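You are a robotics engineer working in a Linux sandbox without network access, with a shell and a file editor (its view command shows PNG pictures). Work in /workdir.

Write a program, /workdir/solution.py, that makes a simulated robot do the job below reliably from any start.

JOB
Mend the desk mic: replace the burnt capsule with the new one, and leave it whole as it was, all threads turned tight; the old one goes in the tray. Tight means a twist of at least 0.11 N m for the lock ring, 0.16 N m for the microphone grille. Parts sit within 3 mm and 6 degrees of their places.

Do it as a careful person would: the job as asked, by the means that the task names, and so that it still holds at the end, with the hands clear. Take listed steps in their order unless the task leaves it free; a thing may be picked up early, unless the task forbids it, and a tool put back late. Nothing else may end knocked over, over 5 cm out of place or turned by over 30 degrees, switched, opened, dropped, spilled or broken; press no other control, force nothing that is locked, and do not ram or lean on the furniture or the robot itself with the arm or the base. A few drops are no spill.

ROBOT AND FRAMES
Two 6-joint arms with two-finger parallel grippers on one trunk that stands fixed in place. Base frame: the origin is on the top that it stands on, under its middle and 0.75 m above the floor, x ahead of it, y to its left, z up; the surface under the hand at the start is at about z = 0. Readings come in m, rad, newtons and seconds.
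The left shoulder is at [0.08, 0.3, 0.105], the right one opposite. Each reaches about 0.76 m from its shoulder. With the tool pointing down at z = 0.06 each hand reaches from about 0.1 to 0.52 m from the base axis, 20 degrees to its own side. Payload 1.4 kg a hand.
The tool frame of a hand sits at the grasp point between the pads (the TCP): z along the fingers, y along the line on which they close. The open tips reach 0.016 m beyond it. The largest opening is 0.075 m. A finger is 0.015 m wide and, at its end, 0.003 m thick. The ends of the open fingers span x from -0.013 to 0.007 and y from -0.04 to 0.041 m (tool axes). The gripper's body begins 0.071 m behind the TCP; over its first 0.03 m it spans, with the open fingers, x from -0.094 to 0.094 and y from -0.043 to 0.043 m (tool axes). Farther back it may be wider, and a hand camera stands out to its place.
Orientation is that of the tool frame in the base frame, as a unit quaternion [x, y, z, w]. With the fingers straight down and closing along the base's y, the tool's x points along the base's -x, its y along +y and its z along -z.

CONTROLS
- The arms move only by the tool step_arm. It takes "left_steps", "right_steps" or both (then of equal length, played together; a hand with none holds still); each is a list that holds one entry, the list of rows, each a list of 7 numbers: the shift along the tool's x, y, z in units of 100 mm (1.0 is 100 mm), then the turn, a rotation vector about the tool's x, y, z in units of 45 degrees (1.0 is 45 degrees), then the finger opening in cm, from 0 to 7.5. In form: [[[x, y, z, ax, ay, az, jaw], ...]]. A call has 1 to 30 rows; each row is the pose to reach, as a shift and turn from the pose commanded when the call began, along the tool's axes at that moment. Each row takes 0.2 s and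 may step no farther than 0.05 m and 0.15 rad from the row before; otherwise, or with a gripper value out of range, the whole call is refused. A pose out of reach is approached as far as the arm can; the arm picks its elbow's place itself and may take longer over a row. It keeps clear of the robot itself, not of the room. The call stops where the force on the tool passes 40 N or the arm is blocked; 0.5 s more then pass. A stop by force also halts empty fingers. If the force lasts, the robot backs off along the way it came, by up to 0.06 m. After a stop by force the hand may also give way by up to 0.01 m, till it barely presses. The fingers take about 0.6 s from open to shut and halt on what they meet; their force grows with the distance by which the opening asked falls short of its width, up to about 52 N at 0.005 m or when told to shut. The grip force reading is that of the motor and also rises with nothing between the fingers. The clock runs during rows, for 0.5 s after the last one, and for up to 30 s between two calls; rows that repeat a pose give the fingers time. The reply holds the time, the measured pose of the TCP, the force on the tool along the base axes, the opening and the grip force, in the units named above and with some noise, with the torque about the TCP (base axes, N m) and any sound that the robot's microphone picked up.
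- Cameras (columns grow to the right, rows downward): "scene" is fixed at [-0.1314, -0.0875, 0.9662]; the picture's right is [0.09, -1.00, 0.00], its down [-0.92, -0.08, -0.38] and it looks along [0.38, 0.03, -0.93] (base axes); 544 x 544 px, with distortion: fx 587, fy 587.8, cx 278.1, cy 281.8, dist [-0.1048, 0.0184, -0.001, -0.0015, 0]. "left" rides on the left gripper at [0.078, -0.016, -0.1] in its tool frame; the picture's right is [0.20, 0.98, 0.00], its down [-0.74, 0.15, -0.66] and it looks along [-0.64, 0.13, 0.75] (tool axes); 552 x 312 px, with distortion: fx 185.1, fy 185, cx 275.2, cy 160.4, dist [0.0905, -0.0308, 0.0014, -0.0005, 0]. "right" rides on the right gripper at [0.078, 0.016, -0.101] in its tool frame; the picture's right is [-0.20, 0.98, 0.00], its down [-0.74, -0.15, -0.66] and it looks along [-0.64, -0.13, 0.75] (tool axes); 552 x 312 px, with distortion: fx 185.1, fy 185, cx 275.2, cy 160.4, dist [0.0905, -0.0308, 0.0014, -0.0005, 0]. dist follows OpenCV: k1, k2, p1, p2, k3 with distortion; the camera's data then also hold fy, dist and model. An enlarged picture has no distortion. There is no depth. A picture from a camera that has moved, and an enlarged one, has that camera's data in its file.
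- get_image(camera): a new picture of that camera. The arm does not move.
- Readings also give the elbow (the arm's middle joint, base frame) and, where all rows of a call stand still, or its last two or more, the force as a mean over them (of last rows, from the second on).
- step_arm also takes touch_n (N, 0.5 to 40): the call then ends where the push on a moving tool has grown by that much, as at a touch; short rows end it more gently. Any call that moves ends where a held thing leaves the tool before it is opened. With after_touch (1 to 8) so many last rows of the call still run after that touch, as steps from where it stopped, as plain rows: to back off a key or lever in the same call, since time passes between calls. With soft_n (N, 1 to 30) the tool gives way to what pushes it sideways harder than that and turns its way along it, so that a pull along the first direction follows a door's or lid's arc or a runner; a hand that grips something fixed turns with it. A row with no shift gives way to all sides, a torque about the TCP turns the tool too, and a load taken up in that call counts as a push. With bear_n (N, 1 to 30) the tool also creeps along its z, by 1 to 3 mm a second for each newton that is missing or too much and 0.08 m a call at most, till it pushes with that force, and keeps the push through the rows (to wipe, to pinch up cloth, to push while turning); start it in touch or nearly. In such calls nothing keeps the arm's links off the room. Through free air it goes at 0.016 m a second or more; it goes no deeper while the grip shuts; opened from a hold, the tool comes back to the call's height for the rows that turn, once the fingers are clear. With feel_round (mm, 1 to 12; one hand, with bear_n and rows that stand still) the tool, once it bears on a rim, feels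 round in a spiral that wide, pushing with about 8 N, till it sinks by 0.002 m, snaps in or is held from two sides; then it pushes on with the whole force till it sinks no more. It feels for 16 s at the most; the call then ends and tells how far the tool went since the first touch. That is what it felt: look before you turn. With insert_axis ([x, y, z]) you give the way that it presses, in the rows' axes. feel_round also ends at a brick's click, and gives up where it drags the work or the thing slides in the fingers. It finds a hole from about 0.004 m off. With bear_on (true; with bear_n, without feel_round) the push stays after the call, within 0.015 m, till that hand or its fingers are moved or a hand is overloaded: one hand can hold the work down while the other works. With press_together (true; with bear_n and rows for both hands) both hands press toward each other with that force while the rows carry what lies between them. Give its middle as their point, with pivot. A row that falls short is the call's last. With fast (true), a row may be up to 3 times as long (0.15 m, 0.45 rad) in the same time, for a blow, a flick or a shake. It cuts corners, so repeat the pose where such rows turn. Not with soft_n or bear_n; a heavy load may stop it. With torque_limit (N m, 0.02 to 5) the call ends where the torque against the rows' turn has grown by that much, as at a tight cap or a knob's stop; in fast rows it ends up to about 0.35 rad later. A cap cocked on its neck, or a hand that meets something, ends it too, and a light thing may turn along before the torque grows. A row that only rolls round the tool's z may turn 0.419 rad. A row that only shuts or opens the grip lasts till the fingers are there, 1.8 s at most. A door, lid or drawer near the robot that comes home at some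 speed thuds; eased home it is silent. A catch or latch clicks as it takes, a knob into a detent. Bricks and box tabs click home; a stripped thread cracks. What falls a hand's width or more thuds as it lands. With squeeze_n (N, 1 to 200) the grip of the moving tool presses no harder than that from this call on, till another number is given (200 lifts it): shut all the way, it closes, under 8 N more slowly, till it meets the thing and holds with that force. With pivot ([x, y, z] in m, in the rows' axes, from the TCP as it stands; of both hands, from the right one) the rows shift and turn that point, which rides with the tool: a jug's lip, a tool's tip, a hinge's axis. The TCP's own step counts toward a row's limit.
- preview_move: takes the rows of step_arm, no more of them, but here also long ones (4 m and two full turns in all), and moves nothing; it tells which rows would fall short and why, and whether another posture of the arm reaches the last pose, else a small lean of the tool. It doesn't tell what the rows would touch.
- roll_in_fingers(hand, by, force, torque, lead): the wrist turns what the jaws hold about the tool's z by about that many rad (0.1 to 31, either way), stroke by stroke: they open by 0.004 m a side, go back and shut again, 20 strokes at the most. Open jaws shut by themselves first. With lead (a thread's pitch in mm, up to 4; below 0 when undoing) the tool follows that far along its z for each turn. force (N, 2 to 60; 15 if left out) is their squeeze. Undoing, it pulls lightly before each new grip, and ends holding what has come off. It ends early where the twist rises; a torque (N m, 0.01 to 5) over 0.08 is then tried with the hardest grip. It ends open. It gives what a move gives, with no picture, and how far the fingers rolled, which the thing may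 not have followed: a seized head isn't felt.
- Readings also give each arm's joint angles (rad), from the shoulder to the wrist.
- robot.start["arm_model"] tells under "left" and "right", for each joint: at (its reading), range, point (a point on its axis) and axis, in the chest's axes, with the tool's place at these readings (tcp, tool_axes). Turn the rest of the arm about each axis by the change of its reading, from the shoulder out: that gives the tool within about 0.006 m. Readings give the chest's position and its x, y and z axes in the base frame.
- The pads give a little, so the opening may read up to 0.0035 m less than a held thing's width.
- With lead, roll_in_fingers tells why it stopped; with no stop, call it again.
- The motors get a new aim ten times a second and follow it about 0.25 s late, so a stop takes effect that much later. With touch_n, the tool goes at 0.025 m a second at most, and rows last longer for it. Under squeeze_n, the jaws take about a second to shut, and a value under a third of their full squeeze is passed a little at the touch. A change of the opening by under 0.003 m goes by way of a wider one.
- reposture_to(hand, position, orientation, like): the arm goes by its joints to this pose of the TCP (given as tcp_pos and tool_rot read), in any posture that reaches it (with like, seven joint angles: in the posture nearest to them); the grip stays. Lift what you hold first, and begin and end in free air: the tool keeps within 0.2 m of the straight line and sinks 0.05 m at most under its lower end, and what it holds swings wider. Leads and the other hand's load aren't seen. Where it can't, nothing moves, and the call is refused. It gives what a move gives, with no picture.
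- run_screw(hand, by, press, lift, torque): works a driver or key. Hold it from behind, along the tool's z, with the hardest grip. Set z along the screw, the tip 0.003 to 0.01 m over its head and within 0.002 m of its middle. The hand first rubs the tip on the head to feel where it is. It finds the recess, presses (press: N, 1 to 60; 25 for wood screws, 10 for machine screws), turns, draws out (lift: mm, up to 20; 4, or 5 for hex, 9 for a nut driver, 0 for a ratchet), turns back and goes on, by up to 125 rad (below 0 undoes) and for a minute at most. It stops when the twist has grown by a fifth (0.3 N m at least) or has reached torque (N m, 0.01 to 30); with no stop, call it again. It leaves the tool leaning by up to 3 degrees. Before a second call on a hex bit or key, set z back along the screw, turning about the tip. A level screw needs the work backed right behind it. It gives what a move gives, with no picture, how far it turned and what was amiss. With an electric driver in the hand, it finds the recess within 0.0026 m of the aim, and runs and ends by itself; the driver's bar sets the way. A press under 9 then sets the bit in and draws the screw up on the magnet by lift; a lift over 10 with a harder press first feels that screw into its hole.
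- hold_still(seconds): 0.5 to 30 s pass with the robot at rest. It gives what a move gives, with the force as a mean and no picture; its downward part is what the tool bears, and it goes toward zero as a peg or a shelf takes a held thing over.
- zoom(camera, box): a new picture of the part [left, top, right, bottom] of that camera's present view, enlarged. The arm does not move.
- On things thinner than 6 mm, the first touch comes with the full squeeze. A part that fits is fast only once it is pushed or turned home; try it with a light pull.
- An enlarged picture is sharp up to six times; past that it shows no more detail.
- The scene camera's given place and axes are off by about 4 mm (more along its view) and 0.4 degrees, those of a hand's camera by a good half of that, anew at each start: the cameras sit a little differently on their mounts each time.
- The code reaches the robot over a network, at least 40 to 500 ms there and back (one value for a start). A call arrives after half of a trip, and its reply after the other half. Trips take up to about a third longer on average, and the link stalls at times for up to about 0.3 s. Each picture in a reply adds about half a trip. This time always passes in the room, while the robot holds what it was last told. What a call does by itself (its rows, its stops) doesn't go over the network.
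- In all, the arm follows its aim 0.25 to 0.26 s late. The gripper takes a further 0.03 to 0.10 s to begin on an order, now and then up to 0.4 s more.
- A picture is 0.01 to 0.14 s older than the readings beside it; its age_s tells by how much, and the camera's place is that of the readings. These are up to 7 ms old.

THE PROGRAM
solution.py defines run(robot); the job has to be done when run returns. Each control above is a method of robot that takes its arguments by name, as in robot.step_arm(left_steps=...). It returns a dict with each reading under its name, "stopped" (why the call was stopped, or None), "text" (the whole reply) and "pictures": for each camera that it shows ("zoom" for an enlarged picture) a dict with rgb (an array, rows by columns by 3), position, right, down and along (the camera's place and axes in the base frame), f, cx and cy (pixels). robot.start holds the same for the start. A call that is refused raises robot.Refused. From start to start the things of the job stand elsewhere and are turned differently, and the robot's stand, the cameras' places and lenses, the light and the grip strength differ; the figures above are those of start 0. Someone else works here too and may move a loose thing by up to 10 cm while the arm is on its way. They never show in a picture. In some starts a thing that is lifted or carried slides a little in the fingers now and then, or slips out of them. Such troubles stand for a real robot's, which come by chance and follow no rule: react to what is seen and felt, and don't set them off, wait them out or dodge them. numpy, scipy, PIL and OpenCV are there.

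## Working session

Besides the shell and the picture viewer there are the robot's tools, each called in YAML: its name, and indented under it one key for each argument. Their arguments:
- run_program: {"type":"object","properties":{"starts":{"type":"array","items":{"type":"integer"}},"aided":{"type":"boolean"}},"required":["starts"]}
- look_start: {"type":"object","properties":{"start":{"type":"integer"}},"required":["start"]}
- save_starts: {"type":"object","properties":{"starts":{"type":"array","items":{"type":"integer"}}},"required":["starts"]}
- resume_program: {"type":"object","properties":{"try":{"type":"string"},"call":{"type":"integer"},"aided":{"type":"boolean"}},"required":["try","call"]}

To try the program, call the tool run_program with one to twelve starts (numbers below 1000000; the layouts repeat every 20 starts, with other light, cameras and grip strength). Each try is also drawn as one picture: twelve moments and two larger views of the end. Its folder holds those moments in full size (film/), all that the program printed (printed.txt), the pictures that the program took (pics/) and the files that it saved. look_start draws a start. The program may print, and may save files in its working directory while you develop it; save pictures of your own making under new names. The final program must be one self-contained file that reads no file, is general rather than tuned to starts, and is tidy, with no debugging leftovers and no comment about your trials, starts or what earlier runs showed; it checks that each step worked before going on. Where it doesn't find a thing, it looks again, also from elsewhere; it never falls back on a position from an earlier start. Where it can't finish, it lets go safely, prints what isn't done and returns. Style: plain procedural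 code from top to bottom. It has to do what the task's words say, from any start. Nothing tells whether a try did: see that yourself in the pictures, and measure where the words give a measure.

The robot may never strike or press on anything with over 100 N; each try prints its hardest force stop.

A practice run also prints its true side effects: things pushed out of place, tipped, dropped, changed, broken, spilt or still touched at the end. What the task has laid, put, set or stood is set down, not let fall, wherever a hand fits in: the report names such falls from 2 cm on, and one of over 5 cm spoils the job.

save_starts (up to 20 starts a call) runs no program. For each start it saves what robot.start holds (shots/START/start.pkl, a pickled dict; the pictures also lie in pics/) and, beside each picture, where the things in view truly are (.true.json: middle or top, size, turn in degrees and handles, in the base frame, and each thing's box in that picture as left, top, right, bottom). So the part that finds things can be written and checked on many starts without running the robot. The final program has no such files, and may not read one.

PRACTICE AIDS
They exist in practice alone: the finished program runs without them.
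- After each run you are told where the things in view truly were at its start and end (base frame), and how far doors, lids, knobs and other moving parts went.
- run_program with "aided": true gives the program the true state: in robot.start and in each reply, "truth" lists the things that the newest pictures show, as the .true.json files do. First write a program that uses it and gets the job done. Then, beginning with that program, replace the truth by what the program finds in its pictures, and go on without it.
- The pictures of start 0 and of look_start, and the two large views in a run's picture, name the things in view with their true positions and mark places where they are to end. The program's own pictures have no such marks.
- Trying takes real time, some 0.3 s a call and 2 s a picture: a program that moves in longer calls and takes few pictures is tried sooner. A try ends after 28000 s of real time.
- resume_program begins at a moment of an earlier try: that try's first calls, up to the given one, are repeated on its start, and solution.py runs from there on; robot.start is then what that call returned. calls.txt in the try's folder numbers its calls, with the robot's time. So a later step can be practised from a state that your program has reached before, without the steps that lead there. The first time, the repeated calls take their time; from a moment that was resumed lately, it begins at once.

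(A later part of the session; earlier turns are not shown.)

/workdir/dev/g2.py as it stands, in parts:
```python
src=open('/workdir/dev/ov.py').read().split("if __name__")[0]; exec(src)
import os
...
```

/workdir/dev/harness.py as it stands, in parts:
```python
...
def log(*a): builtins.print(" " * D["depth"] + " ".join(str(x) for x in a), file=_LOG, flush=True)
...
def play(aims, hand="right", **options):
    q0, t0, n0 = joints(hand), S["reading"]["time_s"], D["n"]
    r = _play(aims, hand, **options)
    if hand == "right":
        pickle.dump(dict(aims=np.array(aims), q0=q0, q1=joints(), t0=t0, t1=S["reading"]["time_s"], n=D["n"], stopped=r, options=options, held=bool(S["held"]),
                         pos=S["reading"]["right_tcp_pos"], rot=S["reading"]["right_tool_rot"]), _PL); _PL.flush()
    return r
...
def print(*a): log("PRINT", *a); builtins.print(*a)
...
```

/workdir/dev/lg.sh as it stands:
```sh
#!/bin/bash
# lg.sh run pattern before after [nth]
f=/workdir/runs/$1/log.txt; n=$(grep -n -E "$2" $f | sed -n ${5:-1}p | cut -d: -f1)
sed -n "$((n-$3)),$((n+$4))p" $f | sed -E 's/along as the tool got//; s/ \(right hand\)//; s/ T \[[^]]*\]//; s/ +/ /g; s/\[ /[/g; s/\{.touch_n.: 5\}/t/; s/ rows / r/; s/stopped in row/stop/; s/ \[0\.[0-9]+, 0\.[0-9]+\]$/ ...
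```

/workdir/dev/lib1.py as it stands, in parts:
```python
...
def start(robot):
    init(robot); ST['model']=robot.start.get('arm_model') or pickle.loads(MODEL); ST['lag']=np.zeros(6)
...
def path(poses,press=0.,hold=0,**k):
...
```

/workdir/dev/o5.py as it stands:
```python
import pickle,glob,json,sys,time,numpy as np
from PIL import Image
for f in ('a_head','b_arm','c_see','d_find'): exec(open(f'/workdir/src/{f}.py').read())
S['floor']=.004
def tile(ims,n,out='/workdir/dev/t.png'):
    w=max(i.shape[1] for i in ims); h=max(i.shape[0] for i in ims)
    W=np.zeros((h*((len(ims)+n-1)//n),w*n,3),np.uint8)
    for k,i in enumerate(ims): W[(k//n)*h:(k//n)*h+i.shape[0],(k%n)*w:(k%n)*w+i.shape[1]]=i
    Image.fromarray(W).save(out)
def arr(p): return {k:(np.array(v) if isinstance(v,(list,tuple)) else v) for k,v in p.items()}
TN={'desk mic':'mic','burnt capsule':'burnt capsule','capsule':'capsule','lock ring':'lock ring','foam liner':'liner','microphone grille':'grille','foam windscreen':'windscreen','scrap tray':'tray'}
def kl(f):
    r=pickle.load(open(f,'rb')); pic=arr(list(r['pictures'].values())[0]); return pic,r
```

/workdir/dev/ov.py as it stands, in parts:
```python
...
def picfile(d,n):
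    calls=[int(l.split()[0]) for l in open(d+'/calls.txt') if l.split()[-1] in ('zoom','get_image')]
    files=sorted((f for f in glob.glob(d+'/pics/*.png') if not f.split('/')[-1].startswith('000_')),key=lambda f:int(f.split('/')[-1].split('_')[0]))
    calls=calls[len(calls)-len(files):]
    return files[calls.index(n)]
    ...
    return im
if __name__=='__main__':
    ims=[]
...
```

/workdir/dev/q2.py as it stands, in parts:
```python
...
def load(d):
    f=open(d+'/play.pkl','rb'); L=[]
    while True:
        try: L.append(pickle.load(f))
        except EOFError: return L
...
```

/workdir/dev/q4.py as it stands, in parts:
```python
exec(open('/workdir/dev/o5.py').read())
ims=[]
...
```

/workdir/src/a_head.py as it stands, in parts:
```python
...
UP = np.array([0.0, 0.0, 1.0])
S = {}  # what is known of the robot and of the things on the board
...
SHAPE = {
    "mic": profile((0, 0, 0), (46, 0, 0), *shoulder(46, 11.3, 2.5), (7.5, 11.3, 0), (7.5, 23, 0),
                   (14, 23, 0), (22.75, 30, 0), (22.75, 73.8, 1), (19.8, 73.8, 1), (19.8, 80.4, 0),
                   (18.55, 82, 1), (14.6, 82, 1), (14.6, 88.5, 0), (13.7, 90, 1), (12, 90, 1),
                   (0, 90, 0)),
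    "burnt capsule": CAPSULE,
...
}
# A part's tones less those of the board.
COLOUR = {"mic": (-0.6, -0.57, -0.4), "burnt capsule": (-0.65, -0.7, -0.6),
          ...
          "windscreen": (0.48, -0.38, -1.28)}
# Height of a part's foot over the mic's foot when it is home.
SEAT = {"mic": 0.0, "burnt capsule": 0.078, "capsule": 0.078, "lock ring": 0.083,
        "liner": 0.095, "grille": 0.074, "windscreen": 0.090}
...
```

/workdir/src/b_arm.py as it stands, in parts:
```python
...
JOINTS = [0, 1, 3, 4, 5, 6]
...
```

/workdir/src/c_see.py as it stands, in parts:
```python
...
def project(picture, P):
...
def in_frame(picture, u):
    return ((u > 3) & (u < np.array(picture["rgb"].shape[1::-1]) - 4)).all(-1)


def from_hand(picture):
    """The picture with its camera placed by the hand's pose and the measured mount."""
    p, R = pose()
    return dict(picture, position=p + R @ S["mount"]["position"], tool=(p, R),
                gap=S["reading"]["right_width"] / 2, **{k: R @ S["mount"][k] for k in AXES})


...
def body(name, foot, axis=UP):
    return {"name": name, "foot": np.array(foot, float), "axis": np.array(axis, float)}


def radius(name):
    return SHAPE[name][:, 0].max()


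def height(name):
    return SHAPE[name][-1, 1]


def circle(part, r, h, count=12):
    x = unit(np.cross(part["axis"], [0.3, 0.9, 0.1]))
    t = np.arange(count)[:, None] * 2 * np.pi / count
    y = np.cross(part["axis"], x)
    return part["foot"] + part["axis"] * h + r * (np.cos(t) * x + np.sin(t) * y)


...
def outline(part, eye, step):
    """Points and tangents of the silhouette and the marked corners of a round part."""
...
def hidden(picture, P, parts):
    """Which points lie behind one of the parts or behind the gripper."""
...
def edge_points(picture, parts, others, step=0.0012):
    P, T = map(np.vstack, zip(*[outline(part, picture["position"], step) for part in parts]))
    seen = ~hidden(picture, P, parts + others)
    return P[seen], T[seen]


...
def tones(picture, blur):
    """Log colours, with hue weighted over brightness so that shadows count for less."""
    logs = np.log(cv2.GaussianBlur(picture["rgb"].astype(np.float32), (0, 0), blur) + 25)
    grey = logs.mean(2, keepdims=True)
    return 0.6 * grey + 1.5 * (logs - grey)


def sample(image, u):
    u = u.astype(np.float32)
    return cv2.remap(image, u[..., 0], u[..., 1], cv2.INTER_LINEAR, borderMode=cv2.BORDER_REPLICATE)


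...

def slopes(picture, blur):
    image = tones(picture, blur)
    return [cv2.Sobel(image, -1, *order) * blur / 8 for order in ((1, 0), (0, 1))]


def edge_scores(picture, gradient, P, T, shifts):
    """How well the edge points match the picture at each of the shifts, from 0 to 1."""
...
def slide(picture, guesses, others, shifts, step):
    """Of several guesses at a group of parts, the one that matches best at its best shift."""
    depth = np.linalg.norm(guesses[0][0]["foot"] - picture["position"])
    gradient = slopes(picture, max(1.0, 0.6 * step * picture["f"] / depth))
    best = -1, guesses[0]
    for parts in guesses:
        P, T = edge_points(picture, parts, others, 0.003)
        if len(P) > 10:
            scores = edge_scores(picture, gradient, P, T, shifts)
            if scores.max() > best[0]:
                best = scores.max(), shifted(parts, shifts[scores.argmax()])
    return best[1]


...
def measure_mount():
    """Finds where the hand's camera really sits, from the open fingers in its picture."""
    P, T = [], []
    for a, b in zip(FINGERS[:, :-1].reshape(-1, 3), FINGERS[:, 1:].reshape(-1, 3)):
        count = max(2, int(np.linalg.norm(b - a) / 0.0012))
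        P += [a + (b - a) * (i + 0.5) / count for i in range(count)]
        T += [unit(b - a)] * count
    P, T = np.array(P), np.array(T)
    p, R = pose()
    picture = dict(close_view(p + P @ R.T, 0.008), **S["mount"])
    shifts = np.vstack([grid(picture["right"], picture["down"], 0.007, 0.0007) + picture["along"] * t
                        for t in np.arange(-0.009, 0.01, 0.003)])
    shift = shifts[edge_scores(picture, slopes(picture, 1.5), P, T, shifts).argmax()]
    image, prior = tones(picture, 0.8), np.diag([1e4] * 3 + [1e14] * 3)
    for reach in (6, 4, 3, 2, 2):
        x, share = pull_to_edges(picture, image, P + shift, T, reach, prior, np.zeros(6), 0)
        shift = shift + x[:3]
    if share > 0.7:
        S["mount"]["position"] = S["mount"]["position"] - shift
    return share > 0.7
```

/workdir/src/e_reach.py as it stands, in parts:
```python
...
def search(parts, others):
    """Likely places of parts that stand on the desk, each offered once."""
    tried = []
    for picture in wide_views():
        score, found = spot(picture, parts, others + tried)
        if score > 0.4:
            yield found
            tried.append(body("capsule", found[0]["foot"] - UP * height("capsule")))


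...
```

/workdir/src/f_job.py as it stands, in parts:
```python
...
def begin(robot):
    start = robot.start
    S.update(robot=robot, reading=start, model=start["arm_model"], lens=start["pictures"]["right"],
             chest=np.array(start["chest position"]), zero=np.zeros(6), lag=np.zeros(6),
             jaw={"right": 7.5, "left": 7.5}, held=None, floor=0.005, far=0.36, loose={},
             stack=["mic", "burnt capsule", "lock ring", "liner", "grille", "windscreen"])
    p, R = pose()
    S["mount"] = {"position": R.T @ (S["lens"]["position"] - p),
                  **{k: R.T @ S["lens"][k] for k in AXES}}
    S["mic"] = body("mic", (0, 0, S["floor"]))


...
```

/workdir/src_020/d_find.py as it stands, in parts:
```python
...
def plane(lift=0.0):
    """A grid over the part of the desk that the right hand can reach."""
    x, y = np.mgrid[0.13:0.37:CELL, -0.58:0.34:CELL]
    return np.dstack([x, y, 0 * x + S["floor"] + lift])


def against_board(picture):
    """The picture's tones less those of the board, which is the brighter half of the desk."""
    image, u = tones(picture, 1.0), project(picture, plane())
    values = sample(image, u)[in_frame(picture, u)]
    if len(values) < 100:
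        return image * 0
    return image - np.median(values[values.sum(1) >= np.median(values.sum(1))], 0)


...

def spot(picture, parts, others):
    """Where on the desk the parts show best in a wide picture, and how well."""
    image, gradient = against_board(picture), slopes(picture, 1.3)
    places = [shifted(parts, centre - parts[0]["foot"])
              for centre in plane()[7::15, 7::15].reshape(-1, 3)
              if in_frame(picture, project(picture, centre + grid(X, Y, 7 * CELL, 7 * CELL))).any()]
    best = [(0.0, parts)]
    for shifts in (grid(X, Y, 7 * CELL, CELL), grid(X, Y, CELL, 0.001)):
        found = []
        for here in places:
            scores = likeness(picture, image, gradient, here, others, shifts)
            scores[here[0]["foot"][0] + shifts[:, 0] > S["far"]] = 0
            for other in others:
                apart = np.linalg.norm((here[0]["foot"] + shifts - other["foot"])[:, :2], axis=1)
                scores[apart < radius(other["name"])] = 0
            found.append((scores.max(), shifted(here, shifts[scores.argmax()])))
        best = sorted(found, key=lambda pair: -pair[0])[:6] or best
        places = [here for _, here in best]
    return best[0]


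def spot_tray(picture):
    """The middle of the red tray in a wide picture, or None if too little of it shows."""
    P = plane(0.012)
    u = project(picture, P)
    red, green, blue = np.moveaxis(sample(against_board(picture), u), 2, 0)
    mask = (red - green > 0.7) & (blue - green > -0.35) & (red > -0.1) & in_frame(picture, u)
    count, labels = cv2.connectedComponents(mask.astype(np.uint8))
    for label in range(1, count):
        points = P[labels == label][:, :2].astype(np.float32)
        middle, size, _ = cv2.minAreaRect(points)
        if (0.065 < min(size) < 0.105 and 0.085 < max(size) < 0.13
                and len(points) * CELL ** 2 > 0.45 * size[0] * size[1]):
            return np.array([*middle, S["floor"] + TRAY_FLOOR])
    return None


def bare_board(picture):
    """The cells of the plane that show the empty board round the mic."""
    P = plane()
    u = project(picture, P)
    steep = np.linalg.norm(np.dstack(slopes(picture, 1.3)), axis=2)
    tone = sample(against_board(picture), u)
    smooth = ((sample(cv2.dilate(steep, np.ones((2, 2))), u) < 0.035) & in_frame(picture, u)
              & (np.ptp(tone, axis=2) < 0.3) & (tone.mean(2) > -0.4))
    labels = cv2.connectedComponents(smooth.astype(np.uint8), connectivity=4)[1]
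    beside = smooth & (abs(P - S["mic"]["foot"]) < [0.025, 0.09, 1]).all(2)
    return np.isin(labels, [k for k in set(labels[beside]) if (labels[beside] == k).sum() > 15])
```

View /workdir/dev/t.png

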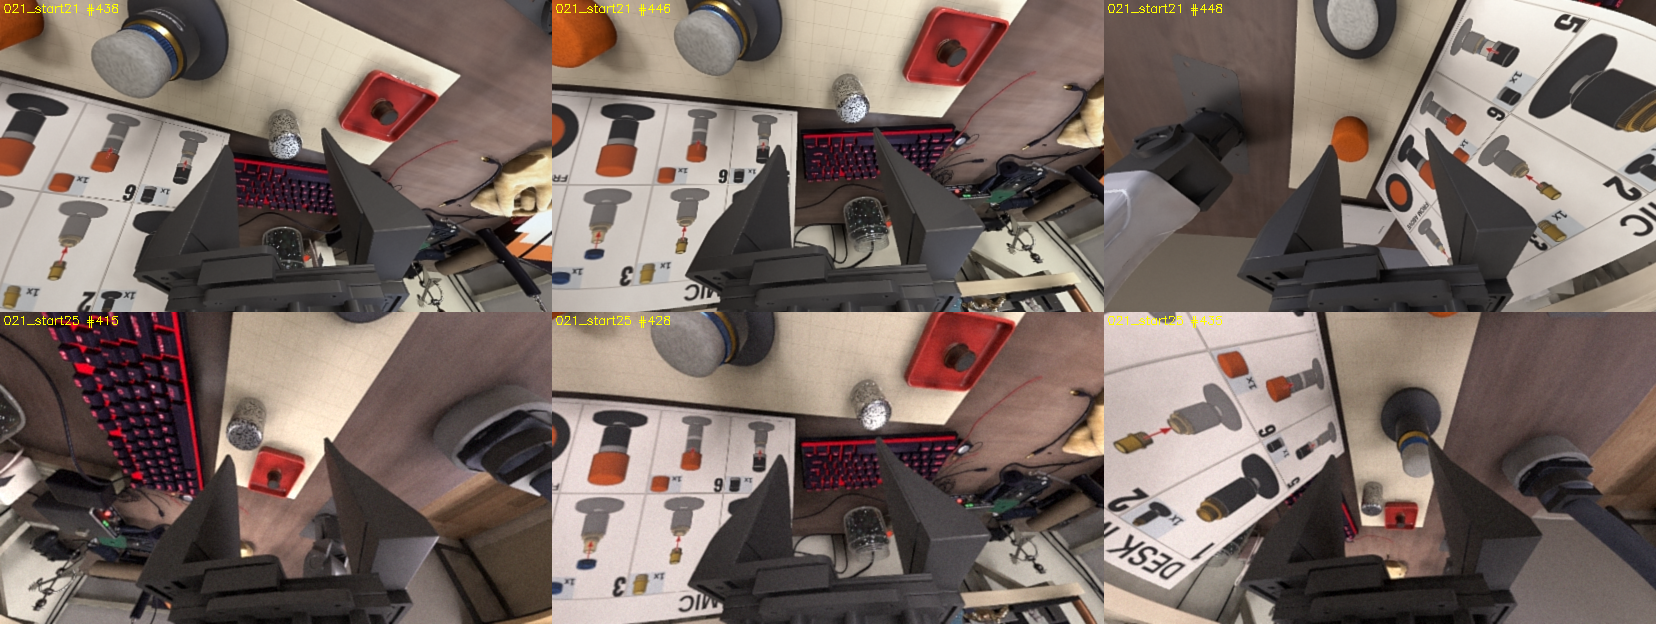

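```bash
cd /workdir && cat > dev/wset.py <<'E'
"""collects the wide pictures of runs with the robot-frame camera and the true places of the loose parts"""
src=open('/workdir/dev/ov.py').read().split("if __name__")[0]; exec(src)
import os,re
NM={'burnt':'burnt capsule','capsule':'capsule','ring':'lock ring','liner':'liner','grille':'grille','wind':'windscreen','mic':'mic'}
out=[]
for d in sorted(glob.glob('/workdir/runs/02[01]_start*')):
    state,n0=pickle.load(open(sorted(glob.glob(d+'/ck_00*'))[0],'rb')); S.update(state)
    f=open(d+'/play.pkl','rb'); Q={}
    while True:
        try: r=pickle.load(f); Q[r['n']]=r['q1']
        except EOFError: break
    calls=[int(l.split()[0]) for l in open(d+'/calls.txt') if l.split()[-1]=='get_image']
    ev=[]; n=0; w=75; stack=list(S['stack'])
    for l in open(d+'/log.txt'):
        if m:=re.search(r'^\s*#(\d+) .* w (\S+) (\S+)',l): n=int(m[1]); ev.append((n,'w',(float(m[2]),float(m[3]))))
        if m:=re.search(r'^\s*T (\w+) \((\S+), (\S+), (\S+)\) (\S+) (\S+)',l):
            if m[1] in NM: ev.append((n,NM[m[1]],np.array([float(m[i]) for i in (2,3,4)])/1000))
    for c in calls:
        if c<n0-2: continue
        fn=picfile(d,c); pic=arr(json.load(open(fn[:-4]+'.json'))); pic['rgb']=np.array(Image.open(fn).convert('RGB'))
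        now={k:v for n,k,v in ev if n<=c}
        if 'scene' not in fn:
            q=Q[max(k for k in Q if k<=c)]; qq=np.zeros(7); qq[JOINTS]=q
            S['reading']={'right_joint angles':qq,'right_width':now['w'][0]/1000}
            pic=from_hand(pic)
        w=now.pop('w')
        off=S['mic']['foot']-np.array([.231,round((S['mic']['foot'][1]+.085)/.05)*.05-.085,.006]); off[2]=0
        parts={k:body(k,np.r_[(v+off)[:2],S['floor']]) for k,v in now.items() if k!='mic' and v[2]<.045}
        on=[k for k in SEAT if k=='mic' or (k not in parts and k!='capsule' and not (k in now and np.linalg.norm(now[k][:2]-S['mic']['foot'][:2]+off[:2])>.02))]
        micfoot=np.r_[(now['mic']+off)[:2],S['floor']] if 'mic' in now else S['mic']['foot']
        out.append(dict(tag=os.path.basename(d)[4:]+'#%d'%c,pic=pic,parts=parts,stack=[body(k,micfoot+UP*SEAT[k]) for k in on],floor=S['floor'],far=S['far'],held=w[1]>8,scene='scene' in fn,mic=body('mic',micfoot)))
pickle.dump(out,open('/workdir/dev/wset.pkl','wb')); print(len(out))
E
python3 dev/wset.py
cat > dev/wtest.py <<'E'
src=open('/workdir/dev/ov.py').read().split("if __name__")[0]; exec(src)
if len(sys.argv)>2: exec(open(sys.argv[2]).read())
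W=pickle.load(open('/workdir/dev/wset.pkl','rb')); np.set_printoptions(precision=2,suppress=True,linewidth=170)
rng=np.random.default_rng(0)
for name in sys.argv[1].split(','):
    name=name.replace('_',' '); hit=[]; bad=[]; false=[]; t0=time.time()
    L=[]
    for w in W:
        if name not in w['parts']: continue
        part=w['parts'][name]; pic=w['pic']; others=w['stack']+[p for k,p in w['parts'].items() if k!=name]
        P,_=outline(part,pic['position'],.004); vis=(~hidden(pic,P,others)&in_frame(pic,project(pic,P))).mean()
        if vis>.8 and np.linalg.norm(part['foot']-pic['position'])<(1.5 if w['scene'] else .42): L.append((w,part,others))
    for k in rng.permutation(len(L))[:36]:
        w,part,others=L[k]; S.update(floor=w['floor'],far=w['far'],mic=w['mic'])
        sc,f=spot(w['pic'],[body(name,(0,0,0))],others); err=np.linalg.norm(f[0]['foot']-part['foot'])
        (hit if err<.022 else bad).append(sc if err<.022 else (w['tag'],round(float(sc),2),(f[0]['foot'][:2]*1e3).round().tolist()))
        if len(false)<12: false.append(spot(w['pic'],[body(name,(0,0,0))],others+[part])[0])
    print(name,len(L),'%.0fs'%(time.time()-t0),'hit',np.sort(hit)[:10],'med %.2f'%np.median(hit),'\n  false',np.sort(false)[::-1][:6],'\n  bad',len(bad),bad[:8])
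E
(timeout 550 python3 dev/wtest.py grille,liner > dev/w1.txt &  timeout 550 python3 dev/wtest.py lock_ring,windscreen,capsule > dev/w2.txt; wait); cat dev/w1.txt dev/w2.txt
```

```text
284
grille 141 28s hit [0.16 0.36 0.39 0.39 0.44 0.52 0.57 0.59 0.62] med 0.44 
  false [0.77 0.69 0.59 0.51 0.45 0.37] 
  bad 27 [('start27#190', 0.34, [137.0, -220.0]), ('start25#445', 0.36, [137.0, -307.0]), ('start8#272', 0.45, [253.0, -362.0]), ('start8#208', 0.77, [294.0, -208.0]), ('start30#190', 0.32, [145.0, -215.0]), ('start6#201', 0.37, [290.0, -109.0]), ('start23#190', 0.33, [131.0, -221.0]), ('start27#234', 0.69, [281.0, -114.0])]
liner 89 23s hit [0.35 0.37 0.39 0.39 0.41 0.41 0.43 0.43 0.44 0.44] med 0.47 
  false [0.48 0.47 0.47 0.32 0.3  0.25] 
  bad 11 [('start8#272', 0.48, [206.0, -10.0]), ('start15#241', 0.47, [269.0, 97.0]), ('start16#219', 0.26, [244.0, -364.0]), ('start27#235', 0.47, [275.0, -7.0]), ('start21#267', 0.58, [269.0, -18.0]), ('start26#218', 0.41, [161.0, -451.0]), ('start4#225', 0.41, [249.0, 46.0]), ('start22#223', 0.43, [259.0, 42.0])]
lock ring 62 32s hit [0.32 0.42 0.43 0.46 0.48 0.48 0.49 0.5  0.5  0.51] med 0.62 
  false [0.42 0.33 0.16 0.06 0.06 0.05] 
  bad 1 [('start4#225', 0.04, [307.0, -503.0])]
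windscreen 161 29s hit [0.63 0.71 0.77 0.87 0.88 0.9  0.9  0.9  0.91 0.92] med 0.94 
  false [0.33 0.26 0.16 0.1  0.08 0.07] 
  bad 0 []
capsule 180 31s hit [0.48 0.63 0.63 0.66 0.66 0.67 0.71 0.71 0.72 0.72] med 0.75 
  false [0.73 0.51 0.48 0.46 0.31 0.3 ] 
  bad 2 [('start20#222', 0.73, [244.0, -144.0]), ('start30#216', 0.64, [285.0, -160.0])]
```

```bash
cd /workdir && cat > dev/w3.py <<'E'
src=open('/workdir/dev/ov.py').read().split("if __name__")[0]; exec(src)
W=pickle.load(open('/workdir/dev/wset.pkl','rb')); np.set_printoptions(precision=2,suppress=True,linewidth=170)
def rough(pic):
    g=np.log(pic['rgb'].astype(np.float32).mean(2)+25)
    box=np.ones((3,3)); g=cv2.GaussianBlur(g,(0,0),.5)
    r=cv2.morphologyEx(g,cv2.MORPH_CLOSE,box)-cv2.morphologyEx(g,cv2.MORPH_OPEN,box)
    return cv2.medianBlur(r,5)
St={}
for w in W:
    S.update(floor=w['floor'],far=w['far'],mic=w['mic']); pic=w['pic']
    if w['scene']: continue
    im=np.dstack([against_board(pic),rough(pic)])
    for name,part in w['parts'].items():
        others=w['stack']+[p for k,p in w['parts'].items() if k!=name]
        P,_=outline(part,pic['position'],.004); vis=(~hidden(pic,P,others)&in_frame(pic,project(pic,P))).mean()
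        if vis<.9 or np.linalg.norm(part['foot']-pic['position'])>.36: continue
        sc,f=0,[part]
        sh=SHAPE[name]; Q=np.vstack([circle(part,.4*radius(name),h,8) for h in height(name)*np.array([.3,.6,.85])])
        St.setdefault(name,[]).append(np.median(sample(im,project(pic,Q[None]))[0],0))
    b=bare_board(pic)
    if b.sum()>300: St.setdefault('board',[]).append(np.percentile(sample(im,project(pic,plane()))[b],90,axis=0))
for k,v in St.items(): print(k,len(v),*[np.percentile(v,q,axis=0) for q in (10,50,90)])
ims=[]
for tag in ('start21#438','start25#415','start27#190'):
    w=[w for w in W if w['tag']==tag][0]; ims+=[w['pic']['rgb'],np.repeat((rough(w['pic'])*1000).clip(0,255).astype(np.uint8)[...,None],3,2)]
tile(ims[::2]+ims[1::2],3)
E
python3 dev/w3.py
```

```text
capsule 114 [-0.01 -0.23 -1.09  0.  ] [ 0.1  -0.14 -1.02  0.01] [ 0.18 -0.07 -0.93  0.02]
board 194 [0.04 0.04 0.03 0.  ] [0.07 0.08 0.07 0.01] [0.12 0.14 0.13 0.01]
windscreen 115 [ 0.49 -0.42 -1.37  0.01] [ 0.55 -0.35 -1.31  0.01] [ 0.6  -0.3  -1.2   0.02]
grille 88 [-0.39 -0.37 -0.32  0.05] [-0.19 -0.12  0.05  0.1 ] [-0.14 -0.07  0.11  0.15]
lock ring 20 [-0.77 -0.55 -0.29  0.  ] [-0.51 -0.44 -0.17  0.01] [-0.46 -0.33 -0.03  0.02]
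burnt capsule 14 [-0.47 -0.87 -0.92  0.  ] [-0.45 -0.8  -0.86  0.01] [-0.42 -0.77 -0.82  0.02]
liner 9 [-0.23 -0.2  -0.11  0.  ] [-0.13 -0.09  0.02  0.01] [-0.08 -0.03  0.08  0.01]
```

View /workdir/dev/t.png

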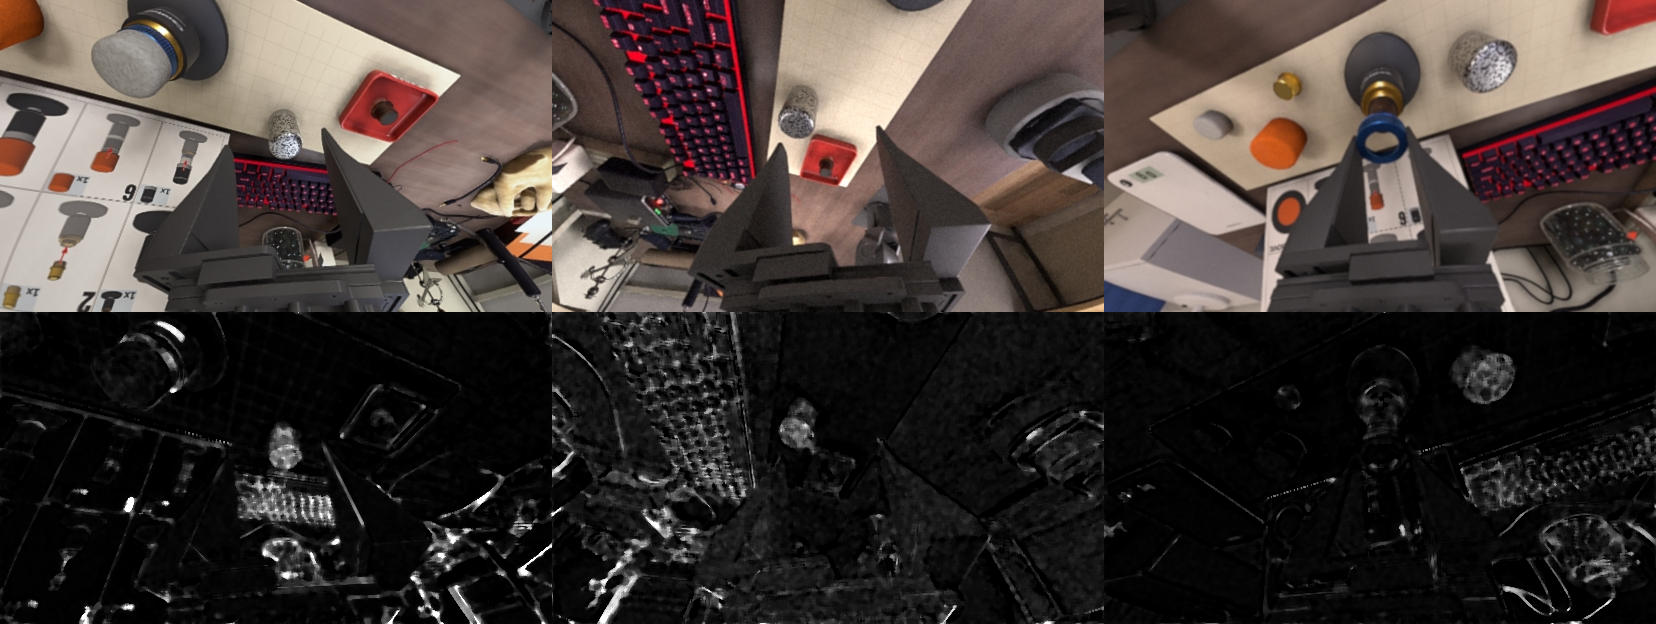

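```bash
cd /workdir && python3 - <<'E'
def sub(f,a,b):
    s=open(f).read(); assert s.count(a)==1,(f,a,s.count(a)); open(f,'w').write(s.replace(a,b))
def between(f,a,b,new):
    s=open(f).read(); i=s.index(a); j=s.index(b,i) if b else len(s); open(f,'w').write(s[:i]+new+s[j:])
A,C,D='src/a_head.py','src/c_see.py','src/d_find.py'
between(A,"# A part's tones","# Height of a part's foot",'''# A part's tones less those of the board, and how speckled it is.
COLOUR = {"mic": (-0.6, -0.57, -0.4, 0), "burnt capsule": (-0.55, -0.75, -0.7, 0),
          "capsule": (0, -0.2, -0.9, 0), "lock ring": (-1.1, -0.45, 0.4, 0),
          "liner": (-0.2, -0.12, 0.03, 0), "grille": (-0.25, -0.2, -0.1, 0.8),
          "windscreen": (0.48, -0.38, -1.28, 0)}
''')
sub(C,'''def slopes(picture, blur):
    image = tones(picture, blur)
    return [cv2.Sobel(image, -1, *order) * blur / 8 for order in ((1, 0), (0, 1))]
''','''def slopes(image, blur):
    return [cv2.Sobel(image, -1, *order) * blur / 8 for order in ((1, 0), (0, 1))]
''')
sub(C,'''    gradient = slopes(picture, max(1.0, 0.6 * step * picture["f"] / depth))
''','''    blur = max(1.0, 0.6 * step * picture["f"] / depth)
    gradient = slopes(tones(picture, blur), blur)
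''')
sub(C,"slopes(picture, 1.5)","slopes(tones(picture, 1.5), 1.5)")
between(D,"def against_board","def spot(",'''def specks(picture):
    """How speckled the picture is at each pixel, from 0 to 1."""
    grey, box = tones(picture, 0.5).mean(2), np.ones((3, 3))
    fine = cv2.morphologyEx(grey, cv2.MORPH_CLOSE, box) - cv2.morphologyEx(grey, cv2.MORPH_OPEN, box)
    return cv2.GaussianBlur(np.clip(30 * cv2.medianBlur(fine, 5) - 0.4, 0, 1), (0, 0), 1.3)


def against_board(picture):
    """The picture's tones and specks less those of the board, the brighter half of the desk."""
    image, u = np.dstack([tones(picture, 1.3), specks(picture)]), project(picture, plane())
    values = sample(image, u)[in_frame(picture, u)]
    if len(values) < 100:
        return image * 0
    light = values[:, :3].sum(1)
    return image - np.median(values[light >= np.median(light)], 0)


def likeness(picture, image, gradient, parts, others, shifts):
    """How well the parts match the picture at each shift, from 0 to 1: by their outline, by their
    colours and by the board that shows round them."""
    def tone_at(Q):
        return sample(image, project(picture, shifts[:, None] + Q))

    P, T = edge_points(picture, parts, others, 0.004)
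    whole = sum(len(outline(part, picture["position"], 0.004)[0]) for part in parts)
    colours = []
    for part in parts:
        shape = SHAPE[part["name"]]
        Q = np.vstack([circle(part, 0.8 * np.interp(h, shape[:, 1], shape[:, 0]), h, 8)
                       for h in height(part["name"]) * np.array([0.1, 0.5, 0.85])])
        Q = Q[~hidden(picture, Q, others + [other for other in parts if other is not part])]
        if len(Q):
            tone = tone_at(Q)
            miss, size = ((tone - COLOUR[part["name"]]) ** 2).sum(2), (tone ** 2).sum(2)
            colours.append(size / (size + miss) * np.exp(-miss / 0.6))
    around = circle(parts[0], radius(parts[0]["name"]) + 0.007, 0, 24)
    around = around[~hidden(picture, around, parts + others)]
    if len(P) < 15 or not colours or len(around) < 4:
        return np.zeros(len(shifts))
    board = np.clip(1.6 * np.mean((tone_at(around) ** 2).sum(2) < 0.3, axis=1), 0, 1)
    edges = np.maximum(edge_scores(picture, gradient, P, T, shifts), 0)
    return edges * np.hstack(colours).mean(1) * board * min(1, 2.5 * len(P) / whole) ** 2


''')
sub(D,'''    image, gradient = against_board(picture), slopes(picture, 1.3)
''','''    image = against_board(picture)
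    gradient = slopes(image, 1.3)
''')
sub(D,"red, green, blue = np","red, green, blue, _ = np")
sub(D,'''    steep = np.linalg.norm(np.dstack(slopes(picture, 1.3)), axis=2)
    tone = sample(against_board(picture), u)
''','''    image = against_board(picture)
    steep = np.linalg.norm(np.dstack(slopes(image, 1.3)), axis=2)
    tone = sample(image, u)[..., :3]
''')
E
(timeout 550 python3 dev/wtest.py grille,liner > dev/w1.txt &  timeout 550 python3 dev/wtest.py lock_ring,windscreen,capsule > dev/w2.txt; wait); cat dev/w1.txt dev/w2.txt; ls shots | head -30 | tr '\n' ' '
```

```text
grille 141 36s hit [0.14 0.15 0.3  0.45 0.46 0.46 0.48 0.51 0.52 0.54] med 0.68 
  false [0.41 0.26 0.22 0.17 0.16 0.1 ] 
  bad 0 []
liner 89 30s hit [0.3  0.31 0.35 0.37 0.37 0.38 0.39 0.39 0.42 0.42] med 0.45 
  false [0.49 0.43 0.3  0.26 0.24 0.24] 
  bad 6 [('start8#272', 0.49, [206.0, -10.0]), ('start15#241', 0.43, [269.0, 97.0]), ('start16#219', 0.24, [217.0, -153.0]), ('start26#218', 0.35, [163.0, -457.0]), ('start15#301', 0.46, [201.0, 87.0]), ('start12#220', 0.19, [276.0, -196.0])]
lock ring 62 36s hit [0.11 0.29 0.31 0.32 0.36 0.4  0.41 0.42 0.44 0.46] med 0.53 
  false [0.37 0.26 0.09 0.05 0.05 0.03] 
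  bad 1 [('start4#225', 0.03, [203.0, -68.0])]
windscreen 161 39s hit [0.62 0.7  0.75 0.8  0.85 0.87 0.88 0.89 0.9  0.9 ] med 0.92 
  false [0.32 0.24 0.18 0.09 0.09 0.07] 
  bad 0 []
capsule 180 41s hit [0.4  0.52 0.56 0.57 0.59 0.6  0.6  0.62 0.63 0.64] med 0.71 
  false [0.49 0.44 0.4  0.28 0.27 0.26] 
  bad 2 [('start8#226', 0.4, [254.0, -349.0]), ('start20#222', 0.34, [294.0, 19.0])]
0 1 10 11 12 13 14 15 16 17 18 19 2 3 4 5 6 7 8 9 
```

```bash
cd /workdir && sed -i 's/        if score > 0.4:\n            yield/XX/' src/e_reach.py && python3 - <<'E'
s=open('/workdir/src/e_reach.py').read()
s=s.replace("        if score > 0.4:\n            yield found","        if score > 0.25:\n            yield found"); open('/workdir/src/e_reach.py','w').write(s)
exec(open('/workdir/dev/o5.py').read())
S.update(floor=.005,far=.36); out=[]
for k in range(20):
    st=pickle.load(open(f'/workdir/shots/{k}/start.pkl','rb')); pic=arr(st['pictures']['scene'])
    sc,f=spot(pic,[body(n,UP*(.005+SEAT[n])) for n in ["mic", "burnt capsule", "lock ring", "liner", "grille", "windscreen"]],[])
    out.append('%d:%.2f%s'%(k,sc,(f[0]['foot'][:2]*1e3).round().astype(int).tolist()))
print(*out)
E
W=140 dev/lg.sh 021_start22 "PRINT" 46 0 1 | grep -v "T ring\|T mic\|fit#.*'mic'"
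```

```text
0:0.34[237, -81] 1:0.54[241, -86] 2:0.54[242, -135] 3:0.31[237, -91] 4:0.29[234, -78] 5:0.45[254, -92] 6:0.36[235, -84] 7:0.36[222, -92] 8:0.41[233, -183] 9:0.55[231, -184] 10:0.52[242, -88] 11:0.44[233, -184] 12:0.30[231, -85] 13:0.29[222, -92] 14:0.53[236, -89] 15:0.32[229, -85] 16:0.29[228, -86] 17:0.55[237, -198] 18:0.57[247, -97] 19:0.38[238, -129]
 << see_held (0.01645, 0.001325) [1. -0.8 35. ] [0.5 -0.1]
 #280 499.0 r4 [238. -134. 133.] yaw 43 F [-0.3, 1.1, 0.6] w 20.8 19 
 T capsule (228, -137, 120) -124.0 0
 fit#281 ['capsu'] share 0.68 [237.5 -135.5 98.2] axis [-0.1 -0.3]
 fit#281 ['capsu'] share 0.67 [237.8 -135. 100.6] axis [-4.1 -3.9]
 fit#281 ['capsu'] share 0.68 [237.5 -135.5 98.2] axis [-0.1 -0.3]
 << see_held (0.0164, 0.0004693) [1.2 -0.8 34.8] [0.6 -0.1]
 #282 501.6 r7 {'touch_n': 5.0} [236.3 -136. 126. ] yaw 43 F [0.2, 0.7, -0.1] w 20.9 19 stop 4: TOUCH 
 T capsule (226, -138, 113) -124.0 0
 #283 503.0 r5 {'touch_n': 5.5} [235.9 -135. 126.4] yaw 43 F [0.7, -0.4, -0.5] w 20.8 19 stop 3: TOUCH 
 #284 504.5 r5 {'touch_n': 7.0} [235.6 -136.3 125.9] yaw 43 F [0.2, -0.6, 1.8] w 20.8 20 stop 3: TOUCH 
 T capsule (225, -139, 113) -124.0 1
 fit#285 ['capsu'] share 0.74 [234.8 -138.1 91. ] axis [0.6 0.4]
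 fit#285 ['capsu'] share 0.63 [235.6 -137.3 92.6] axis [-3.5 -3.4]
 fit#285 ['capsu'] share 0.74 [234.8 -138.1 91. ] axis [0.6 0.4]
 << see_held (0.009155, 0.00303) [1. -0.8 35. ] [0.6 -0.1]
 >> line_up (capsule, 0.01604, 42.92)
 #286 506.9 r3 [240.6 -132.8 136.9] yaw 43 F [-2.4, -0.4, -0.3] w 20.8 19 
 T capsule (230, -135, 124) -123.0 0
 fit#287 ['capsu'] share 0.73 [240. -134.5 102. ] axis [0.2 0.2]
 fit#287 ['capsu'] share 0.69 [240.6 -133.7 103.6] axis [-3.7 -3.5]
 fit#287 ['capsu'] share 0.73 [240. -134.5 102. ] axis [0.2 0.2]
 << see_held (0.02025, 0.003565) [1.1 -0.8 34.8] [0.6 -0.1]
 #288 509.4 r4 [238.5 -135.1 136.2] yaw 43 F [1.0, 1.1, 0.5] w 20.8 20 
 T capsule (228, -137, 123) -124.0 0
 fit#289 ['capsu'] share 0.71 [237.9 -136.9 101.4] axis [0.3 0.3]
 fit#289 ['capsu'] share 0.67 [238.2 -136.4 103.9] axis [-3.6 -3.3]
 fit#289 ['capsu'] share 0.71 [237.9 -136.9 101.4] axis [0.3 0.3]
 << see_held (0.01958, 0.0006893) [1.1 -0.8 34.8] [0.6 -0.1]
 #290 512.0 r7 {'touch_n': 5.0} [235.7 -136. 125.9] yaw 43 F [0.6, 0.1, -0.2] w 20.8 20 stop 6: TOUCH 
 T capsule (226, -139, 113) -124.0 1
 #291 513.3 r5 {'touch_n': 5.5} [235.3 -136.3 126. ] yaw 43 F [0.2, -0.4, -0.8] w 20.8 19 stop 3: TOUCH 
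 T capsule (225, -140, 113) -124.0 1
 #292 514.7 r5 {'touch_n': 7.0} [234.9 -137.3 126.2] yaw 43 F [0.1, -0.1, -1.1] w 20.8 20 stop 3: TOUCH 
 T capsule (224, -141, 113) -124.0 1
 fit#293 ['capsu'] share 0.73 [234. -139.3 91.3] axis [0.7 0.6]
 fit#293 ['capsu'] share 0.63 [232.5 -140.9 91.3] axis [4.8 4.4]
 fit#293 ['capsu'] share 0.73 [234. -139.3 91.3] axis [0.7 0.6]
 << see_held (0.009473, 0.004732) [1.1 -0.8 34.9] [0.6 -0.1]
 !! put_on Trouble the capsule does not go on
PRINT Trying again, since the capsule does not go on
```

```bash
cd /workdir && cat > dev/po.py <<'E'
# each descent in put_on: part, miss before, drift (radial, tangential), height after
import re,sys,glob,numpy as np
for d in sorted(glob.glob('/workdir/runs/%s_start*'%sys.argv[1]),key=lambda s:int(s.split('start')[1])):
    out=[]; on=None; p=None; seen=None; desc=None
    for l in open(d+'/log.txt'):
        if m:=re.search(r'>> put_on \((\w+)',l): on=m[1][:4]; desc=None; out.append('|'+on)
        if re.search(r'>> screw_home|seat_error|>> recover',l): on=None
        if m:=re.search(r'#(\d+) \S+ rows \d+ (\{.*\})? *\[\s*(\S+)\s+(\S+)\s+(\S+?)\s*\] yaw',l):
            q=np.array([float(m[i]) for i in (3,4,5)])
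            if on and m[2] and 'touch' in m[2] and desc is None:
                e=np.array([p[0]-80,p[1]+300]); e/=np.linalg.norm(e); v=(q-p)[:2]
                desc='%.1f>%+.1f,%+.1f'%(seen*1e3,v@e,v@[-e[1],e[0]])
            p=q
        if m:=re.search(r'<< see_held \((\S+), (\S+)\)',l):
            seen=float(m[2])
            if on and desc:
                h=float(m[1])*1e3
                if (h>6 and not (on=='lock' and 22<h<32 and 'mid' not in out[-1])) or len(sys.argv)>2: out.append('%s h%.0f'%(desc,h))
                elif on=='lock' and h>6: out.append('mid')
                desc=None
    print(d.split('/')[-1][4:],' '.join(out).replace(' mid',''))
E
python3 dev/po.py 020; python3 dev/po.py 021
```

```text
start1 |caps |lock |line |gril |wind
start3 |caps |lock |line |gril
start4 |caps |lock |line |gril |wind
start6 |caps |lock |line |gril |wind
start7 |caps |lock |line |gril |wind
start8 |caps |lock |line |gril |wind
start9 |caps |lock |line |gril |wind 1.4>-1.6,-1.3 h43 0.9>-2.3,+0.6 h43
start10 |caps |lock |line |gril |wind
start12 |caps |lock 0.5>+0.2,+0.0 h18 |line |gril |wind
start13 |caps |lock |line 1.0>+0.7,-0.6 h18 |gril |wind
start15 |caps |lock |line |gril |gril |gril |gril
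start16 |caps |lock |line |gril |wind 1.4>-0.5,-0.3 h43 1.3>-4.1,-1.2 h42
start20 |caps 0.3>-1.0,+0.1 h9 |lock |line |gril |wind 0.9>-0.4,-1.4 h43 0.8>-2.8,-0.1 h39 0.5>+1.8,-0.0 h34 |wind
start21 |caps |lock |line
start22 |caps 0.1>-0.1,+0.4 h9 0.5>-2.6,-0.1 h9 0.7>-2.6,+1.4 h9 |caps 1.2>-1.6,-0.4 h9 0.5>-1.9,+0.5 h9 0.7>-2.0,+1.3 h10 |caps |lock |line |gril |wind
start23 |caps |lock |line |gril |wind
start24 |caps 0.5>+0.4,-0.4 h10 0.1>-1.7,+0.1 h10 0.6>-1.3,+0.7 h10 |caps |lock |line |gril |wind
start25 |caps |lock |line
start26 |caps |lock |line |gril |wind
start27 |caps 0.8>-0.3,+0.6 h10 0.2>-1.9,+0.2 h10 0.6>-0.1,+0.4 h10 |caps |lock |line |gril |wind
start28 |caps |lock |line |gril |wind 0.4>-0.6,-0.2 h42
start29 |caps |lock 0.8>+0.8,-0.2 h19 |line |gril |wind
start30 |caps |lock |line |gril |wind
start31 |caps |lock |line |gril |wind 1.1>-2.6,-0.1 h34 0.8>-0.1,+0.3 h35 0.8>-0.1,-0.3 h37 |wind 1.2>-1.6,+0.0 h28
```

```bash
cd /workdir && W=125 dev/lg.sh 021_start22 ">> put_on \(capsule" 8 34 1 | grep -v "share 0.6[0-7]"; for s in 20 22 24 27 23 26; do grep -m1 -A60 ">> put_on (capsule" runs/021_start$s/log.txt | grep -m4 "<< see_held" | tail -1; done; for s in 1 3 4 6 7; do grep -m1 -A60 ">> put_on (capsule" runs/020_start$s/log.txt | grep -m4 "<< see_held" | tail -1; done
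```

```text
 #256 466.6 r11 [309.3 -334.7 147. ] yaw -83 F [-0.4, 1.7, -0.7] w 20.8 19 
 T capsule (303, -329, 136) 110.0 1
 #257 468.2 r4 [308.2 -335. 150.1] yaw -83 F [-1.4, 1.0, -1.2] w 20.8 19 
 T capsule (302, -329, 139) 110.0 1
 fit#258 ['capsu'] share 0.57 [307.6 -333. 116.7] axis [-0.2 0.8]
 fit#258 ['capsu'] share 0.54 [308. -332.7 119.4] axis [-0.7 5.7]
 fit#258 ['capsu'] share 0.57 [307.6 -333. 116.7] axis [-0.2 0.8]
 << see_in_fingers [2.3 -0.4 33.3] [0.4 -0.1]
>> put_on (capsule)
 #259 473.4 r18 [236.6 -137.2 147.4] yaw 42 F [-0.3, -2.1, -0.9] w 20.8 20 
 T capsule (226, -141, 135) -125.0 0
 fit#260 ['mic'] share 0.82 [236.9 -135.5 3.3] axis [0.2 0.2]
 fit#261 ['capsu'] share 0.59 [233.8 -140.1 115.2] axis [1. 0.2]
 fit#261 ['capsu'] share 0.53 [234.1 -139.8 112.5] axis [4.7 3.6]
 fit#261 ['capsu'] share 0.59 [233.8 -140.1 115.2] axis [1. 0.2]
 fit#261 ['mic'] share 0.81 [236.8 -135.6 3.2] axis [0.2 0.2]
 << see_held (0.03395, 0.005921) [3.7 -0.5 32.2] [-0.2 -0.1]
 >> line_up (capsule, 0.01607, 42.92)
 #262 476.4 r3 [239.6 -132.1 137.6] yaw 43 F [0.2, 0.4, 0.0] w 20.8 20 
 T capsule (230, -135, 125) -124.0 1
 fit#263 ['capsu'] share 0.72 [239.4 -133.5 102.9] axis [-0.6 -0.2]
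 fit#263 ['capsu'] share 0.70 [240.1 -132.8 104.4] axis [-4.2 -3.6]
 fit#263 ['capsu'] share 0.72 [239.4 -133.5 102.9] axis [-0.6 -0.2]
 fit#263 ['mic'] share 0.80 [237.2 -135.9 3.3] axis [0.1 0.3]
 << see_held (0.02157, 0.002894) [1.3 -0.6 34.7] [0.3 -0.2]
 #264 479.0 r4 [237.4 -134.1 134.7] yaw 43 F [-0.5, 0.8, 0.4] w 20.8 19 
 T capsule (228, -137, 122) -124.0 0
 fit#265 ['capsu'] share 0.70 [236.8 -135.8 100. ] axis [0. 0.1]
 fit#265 ['capsu'] share 0.68 [237.4 -135.1 101.9] axis [-3.7 -3.3]
 fit#265 ['capsu'] share 0.70 [236.8 -135.8 100. ] axis [0. 0.1]
 fit#265 ['mic'] share 0.82 [236.5 -136.1 3.6] axis [0.2 0.2]
 << see_held (0.01844, 7.048e-05) [1.2 -0.7 34.7] [0.5 -0.2]
 #266 481.7 r7 {'touch_n': 5.0} [237. -133.9 126.1] yaw 43 F [1.2, -0.1, 0.7] w 20.8 19 stop 5: TOUCH 
 T capsule (227, -137, 113) -124.0 0
 #267 483.0 r5 {'touch_n': 5.5} [237.7 -134.6 126.1] yaw 43 F [0.6, -0.4, 0.0] w 20.8 20 stop 3: TOUCH 
 T capsule (227, -138, 113) -124.0 0
 #268 484.4 r5 {'touch_n': 7.0} [236.3 -134.6 125.8] yaw 43 F [0.8, -0.2, 0.2] w 20.8 20 stop 3: TOUCH 
 fit#269 ['capsu'] share 0.71 [235.8 -136.3 90.9] axis [0.1 0.3]
 fit#269 ['capsu'] share 0.71 [235.8 -136.3 90.9] axis [0.1 0.3]
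 fit#269 ['mic'] share 0.81 [236.4 -136. 3.4] axis [0.1 0.2]
 << see_held (0.009426, 0.0009511) [1. -0.7 35. ] [0.6 -0.2]
 >> line_up (capsule, 0.01605, 42.92)
 << see_held (0.009425, 0.001001) [ 1.  -0.8 36.9] [-0.3 -0. ]
 << see_held (0.009426, 0.0009511) [ 1.  -0.7 35. ] [ 0.6 -0.2]
 << see_held (0.009897, 0.001754) [ 0.3 -0.8 37.8] [-0.8 -0.1]
  << see_held (0.01812, 0.001227) [-0.3 -0.3 35.6] [-0.  -0.2]
  << see_held (0.01599, 0.001064) [-3.1 -0.6 38.9] [ 0.2 -0.2]
 << see_held (-0.0008449, 0.0007641) [ 0.4 -0.3 35.7] [-1.3 -0.1]
 << see_held (-0.0004428, 0.0002979) [ 2.3 -0.2 35.4] [-1.3 -0.1]
  << see_held (0.01841, 0.001761) [-2.1 -0.6 37.1] [-0.9 -0.1]
 << see_held (0.0003094, 0.0004096) [ 2.5 -0.2 33.5] [-2.  -0.1]
 << see_held (0.001116, 0.0008603) [ 1.9  0.2 30.7] [0.3 0.2]
 << see_held (-0.0002226, 0.0004153) [ 1.3 -0.2 34.3] [-0.6 -0.1]
```

```bash
cd /workdir && python3 - <<'E'
import re
for s in (22,24,27):
    L=open(f'/workdir/runs/021_start{s}/log.txt').read().split('>> put_on (capsule')[1]
    print(s,re.findall(r"fit#(\d+) \['mic'\]",L)[:12])
E
python3 dev/ov.py 021_start22 275 277 281
```

```text
22 ['260', '261', '263', '265', '269', '271', '273', '275', '277', '279', '281', '285']
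24 ['251', '252', '254', '256', '260', '262', '264', '268', '270', '272', '276']
27 ['268', '269', '271', '273', '275', '277', '279', '281', '285', '287', '289', '291']
```

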